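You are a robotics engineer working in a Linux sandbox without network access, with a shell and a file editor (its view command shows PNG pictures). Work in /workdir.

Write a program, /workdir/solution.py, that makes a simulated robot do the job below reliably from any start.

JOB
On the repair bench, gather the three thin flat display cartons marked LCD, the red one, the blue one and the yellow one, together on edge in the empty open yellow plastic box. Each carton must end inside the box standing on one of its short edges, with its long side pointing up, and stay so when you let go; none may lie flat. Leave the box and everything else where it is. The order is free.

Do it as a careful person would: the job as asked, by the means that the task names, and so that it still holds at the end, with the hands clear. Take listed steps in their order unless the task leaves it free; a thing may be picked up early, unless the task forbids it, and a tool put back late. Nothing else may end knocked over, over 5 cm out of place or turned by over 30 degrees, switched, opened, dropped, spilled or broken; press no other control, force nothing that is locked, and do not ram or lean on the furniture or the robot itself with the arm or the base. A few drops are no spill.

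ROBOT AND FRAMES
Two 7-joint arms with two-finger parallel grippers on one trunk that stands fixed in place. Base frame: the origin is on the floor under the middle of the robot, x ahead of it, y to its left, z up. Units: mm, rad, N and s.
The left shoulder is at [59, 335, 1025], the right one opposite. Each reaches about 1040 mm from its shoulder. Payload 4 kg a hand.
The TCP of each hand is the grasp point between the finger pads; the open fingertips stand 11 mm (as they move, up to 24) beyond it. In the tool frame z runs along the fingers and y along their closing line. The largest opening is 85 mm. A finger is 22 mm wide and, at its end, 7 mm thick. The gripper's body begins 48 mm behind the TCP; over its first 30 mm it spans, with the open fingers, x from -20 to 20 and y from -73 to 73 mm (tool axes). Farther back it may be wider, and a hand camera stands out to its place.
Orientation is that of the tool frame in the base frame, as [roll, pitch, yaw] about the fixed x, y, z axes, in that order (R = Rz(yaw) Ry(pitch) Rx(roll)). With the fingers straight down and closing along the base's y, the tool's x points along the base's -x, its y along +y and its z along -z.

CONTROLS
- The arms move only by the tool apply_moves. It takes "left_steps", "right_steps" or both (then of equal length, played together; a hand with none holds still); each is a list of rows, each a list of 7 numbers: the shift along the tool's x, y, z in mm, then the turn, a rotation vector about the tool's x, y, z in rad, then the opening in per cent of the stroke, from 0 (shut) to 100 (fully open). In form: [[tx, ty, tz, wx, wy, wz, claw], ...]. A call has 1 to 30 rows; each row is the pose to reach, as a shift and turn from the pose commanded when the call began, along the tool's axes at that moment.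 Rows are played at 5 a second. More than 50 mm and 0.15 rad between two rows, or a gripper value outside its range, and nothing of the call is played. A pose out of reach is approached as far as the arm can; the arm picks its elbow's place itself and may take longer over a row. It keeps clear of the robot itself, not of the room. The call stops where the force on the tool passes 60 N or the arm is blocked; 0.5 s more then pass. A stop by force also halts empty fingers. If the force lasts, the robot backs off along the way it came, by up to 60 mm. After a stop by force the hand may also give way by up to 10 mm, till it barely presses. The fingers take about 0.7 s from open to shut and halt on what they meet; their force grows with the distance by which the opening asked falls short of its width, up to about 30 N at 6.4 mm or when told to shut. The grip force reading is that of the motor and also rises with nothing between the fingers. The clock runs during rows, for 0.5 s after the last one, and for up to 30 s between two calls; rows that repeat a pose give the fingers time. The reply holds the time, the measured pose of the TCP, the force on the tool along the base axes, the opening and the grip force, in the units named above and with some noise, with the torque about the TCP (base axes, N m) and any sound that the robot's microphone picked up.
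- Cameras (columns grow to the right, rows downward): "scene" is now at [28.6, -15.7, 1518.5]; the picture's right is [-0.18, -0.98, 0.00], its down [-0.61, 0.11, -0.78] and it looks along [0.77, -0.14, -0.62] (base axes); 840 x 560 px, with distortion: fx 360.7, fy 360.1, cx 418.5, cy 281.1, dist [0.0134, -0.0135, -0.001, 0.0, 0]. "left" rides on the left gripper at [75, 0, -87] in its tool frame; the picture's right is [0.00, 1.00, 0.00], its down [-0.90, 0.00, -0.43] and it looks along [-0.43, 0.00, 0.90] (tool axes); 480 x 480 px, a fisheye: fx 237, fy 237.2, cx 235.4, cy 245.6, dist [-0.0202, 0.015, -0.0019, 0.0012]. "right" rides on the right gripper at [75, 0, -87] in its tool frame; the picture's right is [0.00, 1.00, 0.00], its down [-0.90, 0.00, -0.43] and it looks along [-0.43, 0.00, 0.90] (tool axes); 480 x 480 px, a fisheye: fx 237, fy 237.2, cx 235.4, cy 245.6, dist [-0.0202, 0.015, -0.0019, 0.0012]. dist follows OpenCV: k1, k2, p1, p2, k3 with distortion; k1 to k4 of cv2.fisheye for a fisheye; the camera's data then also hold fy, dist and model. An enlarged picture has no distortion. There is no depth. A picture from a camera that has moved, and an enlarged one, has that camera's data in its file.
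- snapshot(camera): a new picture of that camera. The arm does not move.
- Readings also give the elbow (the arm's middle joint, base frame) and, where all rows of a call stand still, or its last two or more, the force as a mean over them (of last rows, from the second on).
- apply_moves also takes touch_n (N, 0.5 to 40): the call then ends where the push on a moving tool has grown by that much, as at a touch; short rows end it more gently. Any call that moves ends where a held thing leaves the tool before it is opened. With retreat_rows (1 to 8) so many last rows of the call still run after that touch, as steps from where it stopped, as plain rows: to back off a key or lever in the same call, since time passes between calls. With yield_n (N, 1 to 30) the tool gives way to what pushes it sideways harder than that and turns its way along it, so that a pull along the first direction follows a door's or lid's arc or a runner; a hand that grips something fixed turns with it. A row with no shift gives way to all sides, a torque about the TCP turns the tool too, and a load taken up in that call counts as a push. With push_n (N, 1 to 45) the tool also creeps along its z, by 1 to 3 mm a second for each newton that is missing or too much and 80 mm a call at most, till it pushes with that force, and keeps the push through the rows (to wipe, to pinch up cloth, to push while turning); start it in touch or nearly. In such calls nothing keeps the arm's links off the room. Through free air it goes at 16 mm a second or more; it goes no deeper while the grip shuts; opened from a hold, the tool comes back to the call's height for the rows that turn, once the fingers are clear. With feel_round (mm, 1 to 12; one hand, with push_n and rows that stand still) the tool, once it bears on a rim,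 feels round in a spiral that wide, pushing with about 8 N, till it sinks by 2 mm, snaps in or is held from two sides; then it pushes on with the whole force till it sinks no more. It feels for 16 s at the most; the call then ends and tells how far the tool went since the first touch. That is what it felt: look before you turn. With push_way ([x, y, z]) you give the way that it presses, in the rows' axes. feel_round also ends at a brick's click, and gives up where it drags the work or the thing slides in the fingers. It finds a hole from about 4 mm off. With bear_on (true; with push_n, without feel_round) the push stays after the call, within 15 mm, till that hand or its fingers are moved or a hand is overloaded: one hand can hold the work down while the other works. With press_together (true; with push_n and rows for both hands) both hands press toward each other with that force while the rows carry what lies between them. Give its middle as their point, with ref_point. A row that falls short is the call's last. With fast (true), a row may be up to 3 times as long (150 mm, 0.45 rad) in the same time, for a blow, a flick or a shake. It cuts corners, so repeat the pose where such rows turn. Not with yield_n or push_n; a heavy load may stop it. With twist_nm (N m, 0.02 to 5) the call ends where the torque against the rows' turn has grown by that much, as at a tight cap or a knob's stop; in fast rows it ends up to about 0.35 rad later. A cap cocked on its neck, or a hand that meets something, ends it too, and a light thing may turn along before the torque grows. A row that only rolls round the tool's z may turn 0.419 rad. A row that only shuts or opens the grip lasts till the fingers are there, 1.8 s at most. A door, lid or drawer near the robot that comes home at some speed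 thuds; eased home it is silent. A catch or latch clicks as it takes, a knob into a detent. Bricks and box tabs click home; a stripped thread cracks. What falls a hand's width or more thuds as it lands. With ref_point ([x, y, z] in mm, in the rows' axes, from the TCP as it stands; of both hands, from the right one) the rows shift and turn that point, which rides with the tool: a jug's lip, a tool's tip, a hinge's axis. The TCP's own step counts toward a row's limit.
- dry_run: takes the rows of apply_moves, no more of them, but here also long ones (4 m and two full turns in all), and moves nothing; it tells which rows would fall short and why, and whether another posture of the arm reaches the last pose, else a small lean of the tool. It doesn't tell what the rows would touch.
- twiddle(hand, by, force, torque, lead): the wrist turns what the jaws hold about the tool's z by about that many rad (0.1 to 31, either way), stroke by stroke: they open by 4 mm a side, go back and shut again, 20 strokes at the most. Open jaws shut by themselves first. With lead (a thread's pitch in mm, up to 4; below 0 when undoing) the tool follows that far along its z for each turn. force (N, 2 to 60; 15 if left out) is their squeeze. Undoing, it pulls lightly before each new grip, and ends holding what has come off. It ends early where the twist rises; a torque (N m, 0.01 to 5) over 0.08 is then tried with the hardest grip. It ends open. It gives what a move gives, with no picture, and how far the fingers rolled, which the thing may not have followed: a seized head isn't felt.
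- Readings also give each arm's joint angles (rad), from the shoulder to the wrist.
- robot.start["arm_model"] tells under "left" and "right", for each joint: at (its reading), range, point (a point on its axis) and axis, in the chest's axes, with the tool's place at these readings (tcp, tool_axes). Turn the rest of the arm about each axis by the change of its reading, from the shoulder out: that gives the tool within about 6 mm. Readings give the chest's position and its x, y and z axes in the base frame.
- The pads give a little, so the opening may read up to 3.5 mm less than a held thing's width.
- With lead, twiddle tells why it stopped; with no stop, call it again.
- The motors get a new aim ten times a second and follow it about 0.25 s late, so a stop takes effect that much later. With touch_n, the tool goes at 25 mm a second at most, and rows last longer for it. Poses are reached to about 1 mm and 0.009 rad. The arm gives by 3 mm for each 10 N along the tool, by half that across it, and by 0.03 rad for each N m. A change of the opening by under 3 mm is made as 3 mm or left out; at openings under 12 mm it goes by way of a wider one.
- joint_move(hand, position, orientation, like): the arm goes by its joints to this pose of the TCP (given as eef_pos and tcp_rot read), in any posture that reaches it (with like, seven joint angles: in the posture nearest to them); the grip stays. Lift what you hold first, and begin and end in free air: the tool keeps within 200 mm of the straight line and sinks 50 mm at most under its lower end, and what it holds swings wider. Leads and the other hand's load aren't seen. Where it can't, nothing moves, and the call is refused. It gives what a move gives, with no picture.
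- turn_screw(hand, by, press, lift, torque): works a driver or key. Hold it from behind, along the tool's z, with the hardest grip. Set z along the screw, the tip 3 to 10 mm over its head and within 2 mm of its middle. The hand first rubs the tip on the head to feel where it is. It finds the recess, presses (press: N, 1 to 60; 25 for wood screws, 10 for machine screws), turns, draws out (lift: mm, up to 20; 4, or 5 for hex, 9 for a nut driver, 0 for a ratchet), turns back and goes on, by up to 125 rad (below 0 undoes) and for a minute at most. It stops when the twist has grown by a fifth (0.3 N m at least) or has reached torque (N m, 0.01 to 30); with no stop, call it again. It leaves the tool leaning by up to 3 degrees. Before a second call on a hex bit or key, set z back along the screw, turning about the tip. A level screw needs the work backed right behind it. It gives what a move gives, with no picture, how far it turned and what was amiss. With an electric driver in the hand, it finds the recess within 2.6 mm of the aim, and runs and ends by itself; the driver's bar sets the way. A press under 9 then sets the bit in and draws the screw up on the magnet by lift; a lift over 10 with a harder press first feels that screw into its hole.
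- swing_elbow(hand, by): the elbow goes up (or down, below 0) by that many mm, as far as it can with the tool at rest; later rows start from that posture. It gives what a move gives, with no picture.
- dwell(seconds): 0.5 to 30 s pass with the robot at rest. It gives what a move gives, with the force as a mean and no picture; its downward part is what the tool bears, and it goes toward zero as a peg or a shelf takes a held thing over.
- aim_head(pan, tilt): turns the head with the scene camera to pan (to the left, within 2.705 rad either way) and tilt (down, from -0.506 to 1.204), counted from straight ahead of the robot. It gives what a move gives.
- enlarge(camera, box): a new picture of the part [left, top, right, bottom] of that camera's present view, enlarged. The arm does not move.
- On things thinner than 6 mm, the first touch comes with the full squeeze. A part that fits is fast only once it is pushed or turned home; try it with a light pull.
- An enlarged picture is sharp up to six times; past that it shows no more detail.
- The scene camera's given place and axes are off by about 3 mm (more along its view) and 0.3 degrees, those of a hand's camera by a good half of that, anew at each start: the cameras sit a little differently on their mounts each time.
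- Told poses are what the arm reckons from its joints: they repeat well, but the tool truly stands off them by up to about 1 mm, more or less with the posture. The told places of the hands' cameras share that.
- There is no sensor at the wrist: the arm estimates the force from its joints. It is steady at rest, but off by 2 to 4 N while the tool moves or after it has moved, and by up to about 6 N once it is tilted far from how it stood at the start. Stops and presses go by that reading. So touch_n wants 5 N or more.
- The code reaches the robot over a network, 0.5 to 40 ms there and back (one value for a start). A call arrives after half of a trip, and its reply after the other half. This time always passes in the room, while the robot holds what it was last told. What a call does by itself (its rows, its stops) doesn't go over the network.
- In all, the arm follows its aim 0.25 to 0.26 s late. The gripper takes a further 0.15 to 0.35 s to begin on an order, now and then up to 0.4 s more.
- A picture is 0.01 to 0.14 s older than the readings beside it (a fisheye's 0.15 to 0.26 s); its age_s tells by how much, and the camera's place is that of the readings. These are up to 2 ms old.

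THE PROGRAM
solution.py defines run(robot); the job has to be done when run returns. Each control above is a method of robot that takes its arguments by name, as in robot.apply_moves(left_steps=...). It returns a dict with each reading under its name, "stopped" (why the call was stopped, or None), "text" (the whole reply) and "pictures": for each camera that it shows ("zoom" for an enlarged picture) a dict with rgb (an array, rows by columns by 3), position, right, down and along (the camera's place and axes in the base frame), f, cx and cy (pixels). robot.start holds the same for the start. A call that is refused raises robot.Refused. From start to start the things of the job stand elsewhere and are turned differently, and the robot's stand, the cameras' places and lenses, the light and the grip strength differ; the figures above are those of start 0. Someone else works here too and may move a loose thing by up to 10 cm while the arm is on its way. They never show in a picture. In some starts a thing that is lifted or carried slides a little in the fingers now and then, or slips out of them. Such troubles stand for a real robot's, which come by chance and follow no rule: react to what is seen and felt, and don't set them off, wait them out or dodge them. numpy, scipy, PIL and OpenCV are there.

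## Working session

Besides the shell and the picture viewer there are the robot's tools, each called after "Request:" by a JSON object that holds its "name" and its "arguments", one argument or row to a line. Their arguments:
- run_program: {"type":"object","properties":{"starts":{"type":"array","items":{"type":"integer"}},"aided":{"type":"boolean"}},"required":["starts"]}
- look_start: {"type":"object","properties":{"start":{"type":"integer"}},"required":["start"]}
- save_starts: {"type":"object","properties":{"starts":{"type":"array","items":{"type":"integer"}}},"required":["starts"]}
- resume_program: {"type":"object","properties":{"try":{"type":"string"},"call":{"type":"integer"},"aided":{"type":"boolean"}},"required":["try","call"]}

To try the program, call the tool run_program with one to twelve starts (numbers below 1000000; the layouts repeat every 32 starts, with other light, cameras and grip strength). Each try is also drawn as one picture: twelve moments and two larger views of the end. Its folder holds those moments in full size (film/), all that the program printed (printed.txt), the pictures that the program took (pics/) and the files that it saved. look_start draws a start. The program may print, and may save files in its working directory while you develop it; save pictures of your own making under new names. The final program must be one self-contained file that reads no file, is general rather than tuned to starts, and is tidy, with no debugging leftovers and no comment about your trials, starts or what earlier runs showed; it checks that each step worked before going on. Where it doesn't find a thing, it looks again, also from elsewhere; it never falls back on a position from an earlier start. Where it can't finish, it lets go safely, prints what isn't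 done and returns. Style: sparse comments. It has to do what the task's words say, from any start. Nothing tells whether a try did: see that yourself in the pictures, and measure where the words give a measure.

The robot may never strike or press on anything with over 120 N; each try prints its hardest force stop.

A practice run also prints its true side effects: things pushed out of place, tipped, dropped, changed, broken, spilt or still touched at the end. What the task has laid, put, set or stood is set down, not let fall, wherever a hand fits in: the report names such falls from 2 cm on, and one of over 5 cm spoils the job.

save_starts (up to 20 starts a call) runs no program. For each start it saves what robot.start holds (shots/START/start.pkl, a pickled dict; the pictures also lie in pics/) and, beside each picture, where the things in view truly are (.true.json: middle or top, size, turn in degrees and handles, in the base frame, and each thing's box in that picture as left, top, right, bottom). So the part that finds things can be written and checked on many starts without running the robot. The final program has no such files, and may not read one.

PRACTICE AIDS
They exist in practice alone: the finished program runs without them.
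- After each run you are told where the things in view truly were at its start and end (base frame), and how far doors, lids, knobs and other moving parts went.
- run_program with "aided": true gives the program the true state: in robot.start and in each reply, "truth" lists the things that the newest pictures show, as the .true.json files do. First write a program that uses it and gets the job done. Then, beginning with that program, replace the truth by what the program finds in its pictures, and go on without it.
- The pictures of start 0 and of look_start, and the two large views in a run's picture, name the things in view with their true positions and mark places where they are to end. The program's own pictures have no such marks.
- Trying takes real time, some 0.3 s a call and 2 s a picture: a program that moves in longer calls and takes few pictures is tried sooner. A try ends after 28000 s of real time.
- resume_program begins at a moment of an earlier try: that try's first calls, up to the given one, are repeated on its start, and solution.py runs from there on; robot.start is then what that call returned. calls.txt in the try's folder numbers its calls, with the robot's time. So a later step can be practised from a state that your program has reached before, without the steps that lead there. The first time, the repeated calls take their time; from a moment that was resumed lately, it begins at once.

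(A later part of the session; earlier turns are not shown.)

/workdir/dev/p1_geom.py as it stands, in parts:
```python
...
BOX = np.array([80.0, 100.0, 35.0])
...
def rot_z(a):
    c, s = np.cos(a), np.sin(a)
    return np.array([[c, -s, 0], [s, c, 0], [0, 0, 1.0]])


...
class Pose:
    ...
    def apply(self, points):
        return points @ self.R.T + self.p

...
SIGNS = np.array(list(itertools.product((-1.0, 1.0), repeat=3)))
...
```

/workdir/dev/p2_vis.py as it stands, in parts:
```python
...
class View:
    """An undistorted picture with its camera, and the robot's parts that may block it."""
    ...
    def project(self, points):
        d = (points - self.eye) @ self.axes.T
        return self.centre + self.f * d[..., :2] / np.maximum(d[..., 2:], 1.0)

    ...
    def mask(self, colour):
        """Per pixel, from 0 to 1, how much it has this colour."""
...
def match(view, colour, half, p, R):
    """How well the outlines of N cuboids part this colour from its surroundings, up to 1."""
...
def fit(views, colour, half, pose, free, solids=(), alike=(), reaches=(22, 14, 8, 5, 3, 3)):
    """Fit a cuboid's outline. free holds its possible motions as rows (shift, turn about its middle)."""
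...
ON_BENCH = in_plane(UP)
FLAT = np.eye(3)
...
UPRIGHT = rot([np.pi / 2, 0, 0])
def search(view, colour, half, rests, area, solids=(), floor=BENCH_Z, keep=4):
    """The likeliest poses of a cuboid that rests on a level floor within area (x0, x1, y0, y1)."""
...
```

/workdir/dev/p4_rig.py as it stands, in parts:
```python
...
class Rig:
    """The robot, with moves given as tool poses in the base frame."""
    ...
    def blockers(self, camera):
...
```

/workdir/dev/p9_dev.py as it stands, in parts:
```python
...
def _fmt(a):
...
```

```bash
cd /workdir/runs; for s in 1 2 3 4 5 6 8; do echo == $s; grep  "# held\|# land\|# posture\|SHORT\|SOUND\|# carry [^N]" 009_start$s/log.txt | sed 's/\[\[.*tilt \([0-9.]*\) share/tilt \1 sh/' | cut -c1-200; done
```

```text
== 1
   # posture 0.22 [ 1.   1.1  0.2  1.3 -2.  -1.7 -0.8] [-26.1  57.8   0. ] 56.00
   # held red tilt 0.3 sh 0.79 n 137 spread 3.2 fwd -0.6] tcp in carton [-28.4  59.2   0. ] tilt 56.53
   # held red tilt 0.3 sh 0.80 n 142 spread 3.2 fwd -0.9] tcp in carton [-28.3  58.6   0. ] tilt 56.49
   # land True [ 0.3  0.1 -2.3]
   # posture 0.07 [-0.4  0.9  0.3  2.2  1.3 -1.7  1.4] [-26.8  56.5   0. ] 72.00
   # held blue tilt 1.1 sh 0.74 n 92 spread 3.4 fwd -2.2] tcp in carton [-25.5  53.3  -0. ] tilt 73.03
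   # held blue tilt 0.1 sh 0.91 n 115 spread 3.2 fwd -1.8] tcp in carton [-25.4  52.5  -0. ] tilt 72.94
   # land True [0.3 0.6 2.7]
   # posture 0.23 [ 0.9  0.9  0.3  2.  -1.6 -1.4 -1.3] [-26.8  51.5   0. ] 72.00
   # held yellow tilt 0.2 sh 0.98 n 97 spread 3.4 fwd -1.5] tcp in carton [-27.3  50.6  -0. ] tilt 71.93
   # held yellow tilt 0.3 sh 0.96 n 87 spread 3.7 fwd -2.0] tcp in carton [-27.7  50.4   0. ] tilt 71.91
   # land True [-0.5  0.2 -1.9]
== 2
   # posture 0.08 [ 1.   1.1  0.2  1.3 -1.9 -1.6 -0.8] [-26.1  52.8   0. ] 56.00
   # held red tilt 3.7 sh 0.82 n 162 spread 3.2 fwd 1.1] tcp in carton [-27.9  56.6   0. ] tilt 59.34
   # held red tilt 0.3 sh 0.84 n 171 spread 3.1 fwd 0.6] tcp in carton [-27.6  56.2  -0. ] tilt 59.36
   # land True [ 0.1 -0.4 -1.4]
== 3
   # posture 0.17 [ 1.   0.9  0.3  2.2 -0.8 -1.4  1.5] [-30.5  69.2   0. ] 64.00
   # held red tilt 3.3 sh 1.00 n 123 spread 3.5 fwd 0.6] tcp in carton [-32.2  75.7  -0. ] tilt 67.50
   # held red tilt 0.2 sh 0.96 n 143 spread 3.2 fwd -0.4] tcp in carton [-31.4  75.3  -0. ] tilt 67.39
   # land False [-0.3 -0.4 -2.5]
== 4
   # posture 0.13 [ 1.3  1.   0.7  2.2 -1.1 -1.  -1.8] [-30.8  68.5   0. ] 72.00
   # posture 0.23 [ 1.3  1.   0.7  2.1 -1.3 -1.  -1.6] [-26.5  57.2   0. ] 64.00
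   # held red tilt 0.1 sh 0.99 n 130 spread 3.4 fwd -0.5] tcp in carton [-24.7  59.2  -0. ] tilt 64.07
   # held red tilt 0.4 sh 0.93 n 161 spread 3.2 fwd -0.9] tcp in carton [-24.5  59.2  -0. ] tilt 64.21
   # land True [ 0.4  0.4 -0.8]
   # posture 0.32 [-1.   0.9 -0.3  2.   1.4 -1.3  1.4] [-26.5  57.2   0. ] 64.00
   # held blue tilt 0.4 sh 0.78 n 155 spread 3.2 fwd 1.7] tcp in carton [-28.3  58.2   0. ] tilt 64.32
   # held blue tilt 0.1 sh 0.80 n 153 spread 3.3 fwd 0.9] tcp in carton [-27.9  58.   -0. ] tilt 64.31
   # land True [ 0.1  0.1 -2.3]
== 5
   # posture 0.19 [-0.   1.   0.2  1.7  1.2 -1.6  1.1] [-26.5  57.2   0. ] 64.00
   # held red tilt 0.9 sh 0.92 n 161 spread 3.2 fwd -0.6] tcp in carton [-24.7  59.4   0. ] tilt 63.26
   # held red tilt 1.7 sh 0.92 n 159 spread 3.2 fwd -0.6] tcp in carton [-25.6  68.9   0. ] tilt 65.04
   # land True [ 0.3 -0.1 -1.1]
== 6
   # posture 0.27 [-0.6  1.  -0.2  1.7  1.6 -1.4  1.1] [-26.5  52.2   0. ] 64.00
   # held red tilt 2.6 sh 0.95 n 127 spread 3.5 fwd 1.9] tcp in carton [-27.8  54.3  -0. ] tilt 66.44
   # held red tilt 0.6 sh 0.87 n 142 spread 3.3 fwd 0.0] tcp in carton [-27.2  56.8  -0. ] tilt 66.76
   # land True [-0.4 -0.3 -0.1]
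   # posture 0.13 [ 0.7  0.9  0.3  2.3 -1.1 -1.4 -1.7] [-26.8  56.5   0. ] 72.00
   # held blue tilt 3.1 sh 0.73 n 100 spread 3.5 fwd -0.6] tcp in carton [-28.4  61.2  -0. ] tilt 74.97
   # held blue tilt 0.4 sh 0.70 n 117 spread 3.3 fwd 0.2] tcp in carton [-28.   68.4   0. ] tilt 75.41
   # land True [ 0.1 -0.6 -1.7]
== 8
   # posture 0.27 [-0.6  0.9 -0.3  2.   1.4 -1.3  1.3] [-26.1  57.8   0. ] 56.00
   # held red tilt 0.1 sh 0.96 n 188 spread 3.1 fwd 2.0] tcp in carton [-28.4  61.7  -0. ] tilt 55.96
   # held red tilt 0.1 sh 0.95 n 196 spread 3.0 fwd 0.6] tcp in carton [-27.6  60.7  -0. ] tilt 55.74
   # land True [-0.2 -0.4 -3.3]
   # posture 0.10 [-0.9  0.9 -0.3  2.1  1.2 -1.3  1.5] [-26.1  57.8   0. ] 56.00
   # held blue tilt 1.3 sh 0.97 n 144 spread 3.4 fwd 0.3] tcp in carton [-25.9  62.2   0. ] tilt 57.28
   # held blue tilt 0.2 sh 0.95 n 149 spread 3.3 fwd 0.7] tcp in carton [-26.   61.8  -0. ] tilt 57.30
   # land True [-0.4  0.1 -1.7]
   # posture 0.21 [ 1.   1.1  0.7  1.5 -2.1 -1.2 -0.9] [-26.5  57.2   0. ] 64.00
   # held yellow tilt 3.0 sh 0.98 n 165 spread 3.2 fwd 0.6] tcp in carton [-26.2  62.1   0. ] tilt 66.88
   # held yellow tilt 0.4 sh 0.96 n 105 spread 3.7 fwd -0.5] tcp in carton [-26.   66.6   0. ] tilt 67.28
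   # land True [-0.2  0.2 -2.7]
```

```bash
cd /workdir/runs; f(){ grep -v "dwell\|enlarge\|# travel" $1 | sed -n "$2" | sed 's/ up2 tilt 0.0//g; s/ F\[[^]]*\]//' | cut -c1-190; }; f 009_start3/log.txt 8,52p; echo; f 009_start4/log.txt 8,72p
```

```text
   # survey edge [696.4   0.  800. ] yaw 0.0 box [849.  -95.5 835. ] yaw -83.7 | red [898.6 179.6 812. ] yaw -11.9 | yellow [871.2 412.5 812. ] yaw -74.6 | blue [ 774.  -425.2  812. ] yaw -8
10 joint_move (cpu 2.1) l t21 p[619.7 384.4 964.7] op85.3 q[-0.6  0.7 -0.3  1.4 -0.5  1.2  1.1]
11 joint_move l t25 p[790.1 185.2 996.3] op85.3 q[ 0.1  0.8 -0.2  0.9  0.2  1.  -0.1]
   # refit left red [[899.4 182.2 812. ] yaw -12.2 share 1.00 n 84 spread 0.6 fwd -3.0]
   # refit left yellow [[872.6 416.6 812. ] yaw -74.5 share 0.95 n 80 spread 1.8 fwd -4.9]
   # box left [[845.8 -94.7 835. ] yaw -83.9 share 0.81 n 26 spread 3.1 fwd -0.1]
   # edge (700.77, 0.00)
   # grasp None
   # drag (3.49, [-173.9  -75.5    0. ], -0.32, 29, 46.00)
14 apply_moves l9 t30 p[909.5 185.3 909.1] op46.4 q[ 0.2  1.1 -0.1  0.6  0.2  0.8 -0.2]
15 apply_moves l5 t32 p[909.9 184.7 863.9] op46.4 q[ 0.1  1.1 -0.1  0.7  0.3  0.7 -0.2]
   # refit left red [[899.7 180.9 812. ] yaw -11.4 share 0.96 n 45 spread 0.7 fwd -2.2]
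17 apply_moves l8 touch_n=5.0 t34 p[910.5 184.2 848.4] op46.4 q[ 0.2  1.2 -0.1  0.7  0.3  0.7 -0.2] STOP stopped in row 8 (left hand): touch
      T C[901, 182, 812] y-12 t0
   # touch True [ 0.8 -0.6  0.3]
   # refit left red [[900.3 181.4 812. ] yaw -11.6 share 0.89 n 40 spread 0.7 fwd -2.5]
20 apply_moves l29 push_n=10.0 t42 p[740.1 105.4 847.7] op46.8 q[ 0.2  0.8 -0.2  1.5  0.3  0.2 -0.2]
      T C[735, 111, 812] y-29 t0
21 apply_moves l3 t43 p[737.8 105.6 899.1] op46.4 q[ 0.2  0.8 -0.2  1.5  0.3  0.3 -0.1]
      T C[733, 111, 812] y-29 t0
22 joint_move l t45 p[691.4 118.1 997.1] op46.4 q[ 0.2  0.6 -0.3  1.3  0.2  0.8 -0.2]
   # refit left red [[731.9 111.4 812. ] yaw -28.9 share 0.90 n 63 spread 0.5 fwd -1.9]
   # refit left yellow [[871.3 414.5 812. ] yaw -74.2 share 0.98 n 42 spread 3.0 fwd -0.8]
   # box left [[851.1 -96.6 835. ] yaw -83.8 share 0.92 n 56 spread 1.8 fwd -5.9]
   # edge (698.81, 0.00)
   # grasp None
   # drag (2.01, [ -8.1 -20.    0. ], 0.00, 5, 46.00)
25 apply_moves l8 t49 p[748.8 110.4 907.9] op46.4 q[ 0.2  0.9 -0.3  1.   0.3  0.9 -0.1]
26 apply_moves l5 t51 p[748.8 110.6 865.1] op46.4 q[ 0.2  0.9 -0.3  1.1  0.3  0.8 -0.1]
   # refit left red [[731.6 111.2 812. ] yaw -29.0 share 0.88 n 52 spread 0.6 fwd -0.8]
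28 apply_moves l8 touch_n=5.0 t53 p[748.6 110.6 848.4] op46.4 q[ 0.2  0.9 -0.3  1.1  0.3  0.8 -0.1] STOP stopped in row 8 (left hand): touch
   # touch True [0.  0.1 0.2]
   # refit left red [[731.8 111.2 812. ] yaw -28.9 share 0.76 n 42 spread 0.6 fwd -1.0]
31 apply_moves l5 push_n=10.0 t57 p[742.   91.3 849.1] op37.4 q[ 0.2  0.9 -0.2  1.1  0.3  0.8 -0.2]
      T C[727, 92, 812] y-29 t0
32 apply_moves l3 t58 p[740.8  90.3 898.3] op37.4 q[ 0.2  0.9 -0.3  1.   0.3  0.9 -0.2]
      T C[725, 93, 812] y-30 t0
33 joint_move l t59 p[686.4 101.4 997.6] op37.4 q[ 0.2  0.6 -0.3  1.3  0.2  0.8 -0.2]
   # refit left red [[724.7  93.2 812. ] yaw -29.3 share 0.87 n 60 spread 0.5 fwd -1.1]
   # refit left yellow [[871.8 415.2 812. ] yaw -74.0 share 1.00 n 28 spread 3.7 fwd -0.0]
   # box left [[851.9 -96.2 835. ] yaw -83.6 share 1.00 n 54 spread 1.7 fwd -5.5]
   # edge (699.12, 0.00)
   # grasp 1.75
   # posture 0.17 [ 1.   0.9  0.3  2.2 -0.8 -1.4  1.5] [-30.5  69.2   0. ] 64.00
36 joint_move l t65 p[670.5 -79.4 966.9] op37.4 q[ 0.6  0.7 -0.   1.7 -0.3 -0.3  0.6]

   # survey edge [689.4   0.  800. ] yaw 0.1 box [858.6 -28.9 835. ] yaw 13.9 | red [851.9 152.6 812. ] yaw 0.6 | yellow [850.2 375.3 812. ] yaw 59.2 | blue [ 800.1 -327.   812. ] yaw 25.0 |
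10 joint_move (cpu 2.0) l t21 p[604.7 367.5 962.7] op85.1 q[-0.6  0.7 -0.3  1.4 -0.5  1.1  1.1]
11 joint_move l t25 p[759.1 159.3 996.9] op85.1 q[ 0.1  0.7 -0.3  1.   0.2  0.9 -0.1]
   # refit left red [[862.7 158.9 812. ] yaw 0.5 share 0.96 n 73 spread 0.7 fwd -1.6]
   # refit left yellow [[862.  381.5 812. ] yaw 59.3 share 0.87 n 73 spread 2.0 fwd -0.6]
   # refit left blue [[ 810.1 -325.7  812. ] yaw 25.1 share 0.91 n 75 spread 3.2 fwd -2.4]
   # box left [[857.  -19.9 835. ] yaw 14.5 share 0.50 n 31 spread 5.3 fwd -0.0]
   # edge (699.73, -0.00)
   # grasp None
   # drag (3.31, [-137.6    0.3    0. ], 0.64, 21, 80.80)
14 apply_moves l10 t30 p[873.1 144.7 899.8] op81.2 q[ 0.1  1.1 -0.4  0.6  0.2  1.   0.3]
15 apply_moves l5 t32 p[873.9 143.7 857.2] op81.2 q[ 0.   1.2 -0.4  0.6  0.2  0.9  0.3]
   # refit left red [[863.2 159.6 812. ] yaw 1.0 share 0.56 n 20 spread 1.8 fwd -0.0]
17 apply_moves l8 touch_n=5.0 t34 p[873.8 144.3 840. ] op81.7 q[ 0.   1.2 -0.4  0.7  0.2  0.8  0.3] STOP stopped in row 8 (left hand): touch
   # touch True [ 0.3  0.  -0.5]
   # refit left red [[863.  159.2 812. ] yaw 0.9 share 0.68 n 21 spread 1.6 fwd -0.3]
20 apply_moves l21 push_n=10.0 t40 p[745.7 152.8 839.6] op81.7 q[ 0.4  0.9  0.2  1.4  0.2  0.4 -0.6]
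      T C[730, 156, 812] y34 t0
21 apply_moves l3 t42 p[742.4 154.5 888.9] op82.1 q[ 0.4  0.8  0.2  1.4  0.2  0.5 -0.5]
      T C[727, 157, 812] y35 t0
22 joint_move l t43 p[691.1 166.9 996.8] op82.1 q[ 0.1  0.6 -0.3  1.3  0.3  0.8 -0.2]
   # refit left red [[727.9 158.5 812. ] yaw 34.7 share 0.92 n 70 spread 0.5 fwd -1.5]
   # refit left yellow [[861.8 382.9 812. ] yaw 59.2 share 0.99 n 83 spread 1.7 fwd -1.1]
   # refit left blue [[ 796.3 -324.7  812. ] yaw 15.2 share 1.00 n 7 spread 11.8 fwd -0.0]
   # box left [[857.8 -21.5 835. ] yaw 14.1 share 0.53 n 33 spread 6.0 fwd -0.0]
   # edge (699.56, -0.00)
   # grasp 1.78
   # drag (1.83, [-2.9  0.   0. ], 0.00, 2, 46.00)
   # posture 0.13 [ 1.3  1.   0.7  2.2 -1.1 -1.  -1.8] [-30.8  68.5   0. ] 72.00
25 joint_move l t49 p[ 678.6    8.9 1019.9] op82.3 q[ 0.7  0.5  0.2  1.8 -0.4 -0.1 -1. ]
26 joint_move l t51 p[660.1  77.4 916.2] op82.1 q[ 1.   0.7  0.5  2.  -0.7 -0.6 -1.4]
27 joint_move l t53 p[604.  179.8 982.8] op82.1 q[ 1.3  1.   0.7  2.2 -1.1 -1.  -1.8]
29 apply_moves l6 t56 p[603.9 179.4 892.5] op48.1 q[ 1.2  1.2  0.6  2.1 -1.2 -1.1 -1.9]
   # refit left red [[721.1 157.3 812. ] yaw 34.4 share 0.71 n 32 spread 4.1 fwd 0.0]
31 apply_moves l5 t57 p[604.8 179.6 812.2] op48.1 q[ 1.2  1.5  0.6  2.  -1.2 -1.1 -2. ]
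      T C[799, 145, 812] y36 t0
32 apply_moves l11 touch_n=8.0 t60 p[664.1 197.4 813.3] op48.1 q[ 1.1  1.5  0.6  1.9 -1.1 -1.1 -2. ]
   # approach None [0.5 0.1 0.6]
33 apply_moves l6 t63 p[663.9 197.2 813.3] op0.0 q[ 1.1  1.5  0.6  1.9 -1.1 -1.1 -2. ]
34 apply_moves l6 t65 p[663.9 197.2 813.3] op48.3 q[ 1.1  1.5  0.6  1.9 -1.1 -1.1 -2. ]
35 apply_moves l5 t66 p[603.2 179.9 812.8] op48.3 q[ 1.2  1.4  0.5  2.  -1.2 -1.1 -2. ]
36 apply_moves l6 t68 p[604.8 179.2 983.2] op48.3 q[ 1.3  1.   0.7  2.2 -1.1 -1.  -1.8]
37 joint_move l t70 p[655.7  83.3 922.1] op48.3 q[ 1.   0.7  0.4  2.  -0.7 -0.6 -1.4]
38 joint_move l t72 p[ 673.6   11.9 1024. ] op48.3 q[ 0.7  0.5  0.2  1.8 -0.4 -0.1 -1. ]
39 joint_move l t76 p[688.9 165.8 996.9] op48.3 q[ 0.1  0.6 -0.3  1.3  0.3  0.8 -0.2]
   # refit left red [[725.2 156.9 812. ] yaw 31.7 share 0.06 n 4 spread 60.0 fwd -0.0]
42 joint_move l t78 p[ 731.6  153.8 1021.2] op48.3 q[ 0.1  0.7 -0.3  1.1  0.3  1.  -0.2]
   # refit left red [[799.3 146.1 812. ] yaw 35.8 share 1.00 n 69 spread 0.5 fwd -0.1]
   # refit left yellow [[862.  382.6 812. ] yaw 59.1 share 0.96 n 81 spread 1.8 fwd -1.0]
   # refit left blue [[ 803.3 -328.6  812. ] yaw 25.0 share 0.74 n 14 spread 4.8 fwd 0.0]
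   # box left [[858.2 -22.2 835. ] yaw 14.4 share 0.52 n 32 spread 5.0 fwd -0.0]
   # edge (699.91, -0.00)
   # grasp None
   # drag (1.85, [-74.1   0.1   0. ], 0.16, 12, 44.00)
45 apply_moves l9 t82 p[815.9 143.8 908.5] op44.4 q[ 0.1  1.  -0.3  0.7  0.3  1.1  0. ]
46 apply_moves l5 t84 p[816.4 143.4 864.9] op44.4 q[ 0.1  1.1 -0.3  0.7  0.3  1.   0. ]
   # refit left red [[799.3 146.2 812. ] yaw 35.6 share 0.69 n 27 spread 1.6 fwd -0.3]
48 apply_moves l8 touch_n=5.0 t86 p[816.  144.3 848.3] op44.4 q[ 0.1  1.1 -0.3  0.8  0.3  1.   0. ] STOP stopped in row 8 (left hand): touch
   # touch True [ 0.2  0.4 -0.2]
   # refit left red [[799.8 146.3 812. ] yaw 35.6 share 0.72 n 23 spread 1.8 fwd -0.2]
51 apply_moves l12 push_n=10.0 t90 p[745.1 146.6 847.9] op44.9 q[ 0.2  0.9 -0.2  1.2  0.3  0.7 -0.3]
      T C[730, 145, 812] y45 t0
52 apply_moves l3 t91 p[742.6 146.7 897.1] op44.4 q[ 0.2  0.8 -0.2  1.1  0.3  0.8 -0.2]
      T C[726, 146, 812] y46 t0
53 joint_move l t93 p[691.2 154.5 997.3] op44.4 q[ 0.1  0.6 -0.3  1.3  0.3  0.8 -0.2]
```

```bash
cd /workdir/dev; cat > rp.py <<'E'
import pickle,sys,time,glob,types
exec(''.join(open('/workdir/dev/'+f).read() for f in ('p1_geom.py','p2_vis.py','p3_plan.py','p4_rig.py','p5_job.py','p9_dev.py')))
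def note(*a): pass
def load(d): return pickle.load(open(f'/workdir/runs/{d}/rec.pkl','rb'))
def unpack(p): return dict(p,rgb=cv2.imdecode(p['rgb'],1))
def state(R,n):
    return next(r for _,_,r in R[n::-1] if isinstance(r,dict) and 'left_eef_pos' in r)
def view_at(R,n,forward=0.):
    rig=Rig(types.SimpleNamespace(start=state(R,n)));cam=R[n][1]['camera'];p=unpack(R[n][2]['pictures']['zoom'])
    v=View(cam,p,forward,rig.blockers(cam));v.raw=p['rgb'];return v,rig
def truths(R,n):
    box=None;cs=[]
    for t in R[n][2].get('truth',[]):
        if t['name']=='dead cell box':box=Pose(np.array(t['top'])+[0,0,31],rot_z(np.radians(t['yaw'])))
        if t['name']=='display carton':cs.append(Pose(t['centre'],rot_z(np.radians(t['yaw']))@(UPRIGHT if abs(t['tilt']-90)<20 else FLAT)))
    return box,cs
def draw(v,items,K=1):
    im=cv2.resize(v.raw,None,fx=K,fy=K).copy()
    for pose,half,c in items:
        P=v.project(pose.apply(SIGNS*half))
        for i,j in itertools.combinations(range(8),2):
            if np.abs(SIGNS[i]-SIGNS[j]).sum()==2:cv2.line(im,tuple(((P[i]+.5)*K).astype(int)),tuple(((P[j]+.5)*K).astype(int)),c,1)
    return im
def save(ims,cols=3,size=None,f='/tmp/a.png'):
    h=size or max(i.shape[0] for i in ims);ims=[cv2.resize(i,(int(i.shape[1]*h/i.shape[0]),h),interpolation=cv2.INTER_AREA) for i in ims]
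    rows=[np.hstack(ims[i:i+cols]) for i in range(0,len(ims),cols)];w=max(r.shape[1] for r in rows)
    cv2.imwrite(f,np.vstack([np.pad(r,((0,0),(0,w-r.shape[1]),(0,0))) for r in rows])[...,::-1])
E
python3 - <<'E'
exec(open('/workdir/dev/rp.py').read())
R=load('009_start4');v,_=view_at(R,9);box,cs=truths(R,9)
print(v.raw.shape,v.f)
g=search(v,'yellow',BOX,[FLAT],(689,1089,-500,500));S=[fit([v],'yellow',BOX,p,ON_BENCH) for p in g+[box]]
for p,s in zip(g+[box],S):print(_fmt(p),'->',_fmt(s),match(v,'yellow',BOX,s.pose.p[None],s.pose.R[None]))
im=draw(v,[(box,BOX,(0,255,0)),(S[0].pose,BOX,(255,0,255))],2);m=cv2.resize(np.dstack([v.mask(c)*255 for c in ('red','yellow','blue')]).astype(np.uint8),None,fx=2,fy=2)
h=im.shape[0];save([im[h//2-200:h//2+200,300:1400],m[h//2-200:h//2+200,300:1400]],1)
E
grep "# box\|# survey" /workdir/runs/009_start4/log.txt | cut -c1-130
```

```text
(564, 840, 3) 533.7
[829. -52. 835.] yaw -72.0 up2 tilt 0.0 -> [[837.2 -51.5 835. ] yaw -76.1 up2 tilt 0.0 share 0.79 n 49 spread 1.1 fwd -2.8] [0.8]
[829. -59. 835.] yaw -81.0 up2 tilt 0.0 -> [[837.2 -51.5 835. ] yaw -76.1 up2 tilt 0.0 share 0.79 n 49 spread 1.1 fwd -2.8] [0.8]
[843. -24. 835.] yaw 18.0 up2 tilt 0.0 -> [[858.6 -28.9 835. ] yaw 13.9 up2 tilt 0.0 share 0.81 n 50 spread 0.9 fwd -5.7] [0.6]
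[850. -31. 835.] yaw 9.0 up2 tilt 0.0 -> [[858.6 -28.9 835. ] yaw 13.9 up2 tilt 0.0 share 0.81 n 50 spread 0.9 fwd -5.7] [0.6]
[844. -48. 835.] yaw -76.0 up2 tilt 0.0 -> [[837.2 -51.5 835. ] yaw -76.1 up2 tilt 0.0 share 0.79 n 49 spread 1.1 fwd -2.8] [0.8]
   # survey edge [689.4   0.  800. ] yaw 0.1 up2 tilt 0.0 box [858.6 -28.9 835. ] yaw 13.9 up2 tilt 0.0 | red [851.9 152.6 812. ] 
   # box left [[857.  -19.9 835. ] yaw 14.5 up2 tilt 0.0 share 0.50 n 31 spread 5.3 fwd -0.0]
   # box left [[857.8 -21.5 835. ] yaw 14.1 up2 tilt 0.0 share 0.53 n 33 spread 6.0 fwd -0.0]
   # box left [[858.2 -22.2 835. ] yaw 14.4 up2 tilt 0.0 share 0.52 n 32 spread 5.0 fwd -0.0]
   # box left [[858.5 -21.8 835. ] yaw 14.1 up2 tilt 0.0 share 0.52 n 32 spread 5.9 fwd -0.0]
   # box all [[855.2 -19.2 835. ] yaw 13.9 up2 tilt 0.0 share 0.49 n 71 spread 4.7 fwd -1.0]
   # survey edge [699.5   0.  800. ] yaw -0.2 up2 tilt 0.0 box [836.6 -50.9 835. ] yaw -76.1 up2 tilt 0.0 | red [868.3 -26.5 889. 
   # box right [[845.4 -44.9 835. ] yaw -75.6 up2 tilt 0.0 share 0.86 n 25 spread 4.9 fwd 0.1]
   # box right [[834.7 -44.1 835. ] yaw -74.7 up2 tilt 0.0 share 0.90 n 18 spread 60.0 fwd 0.0]
   # box all [[845.8 -45.5 835. ] yaw -75.7 up2 tilt 0.0 share 0.73 n 101 spread 2.9 fwd -2.5]
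   # survey edge [700.2   0.  800. ] yaw 0.1 up2 tilt 0.0 box [845.8 -45.5 835. ] yaw -75.7 up2 tilt 0.0 | red [868.3 -26.5 889. ]
   # box left [[844.4 -50.9 835. ] yaw -76.0 up2 tilt 0.0 share 0.73 n 38 spread 3.7 fwd -2.2]
```

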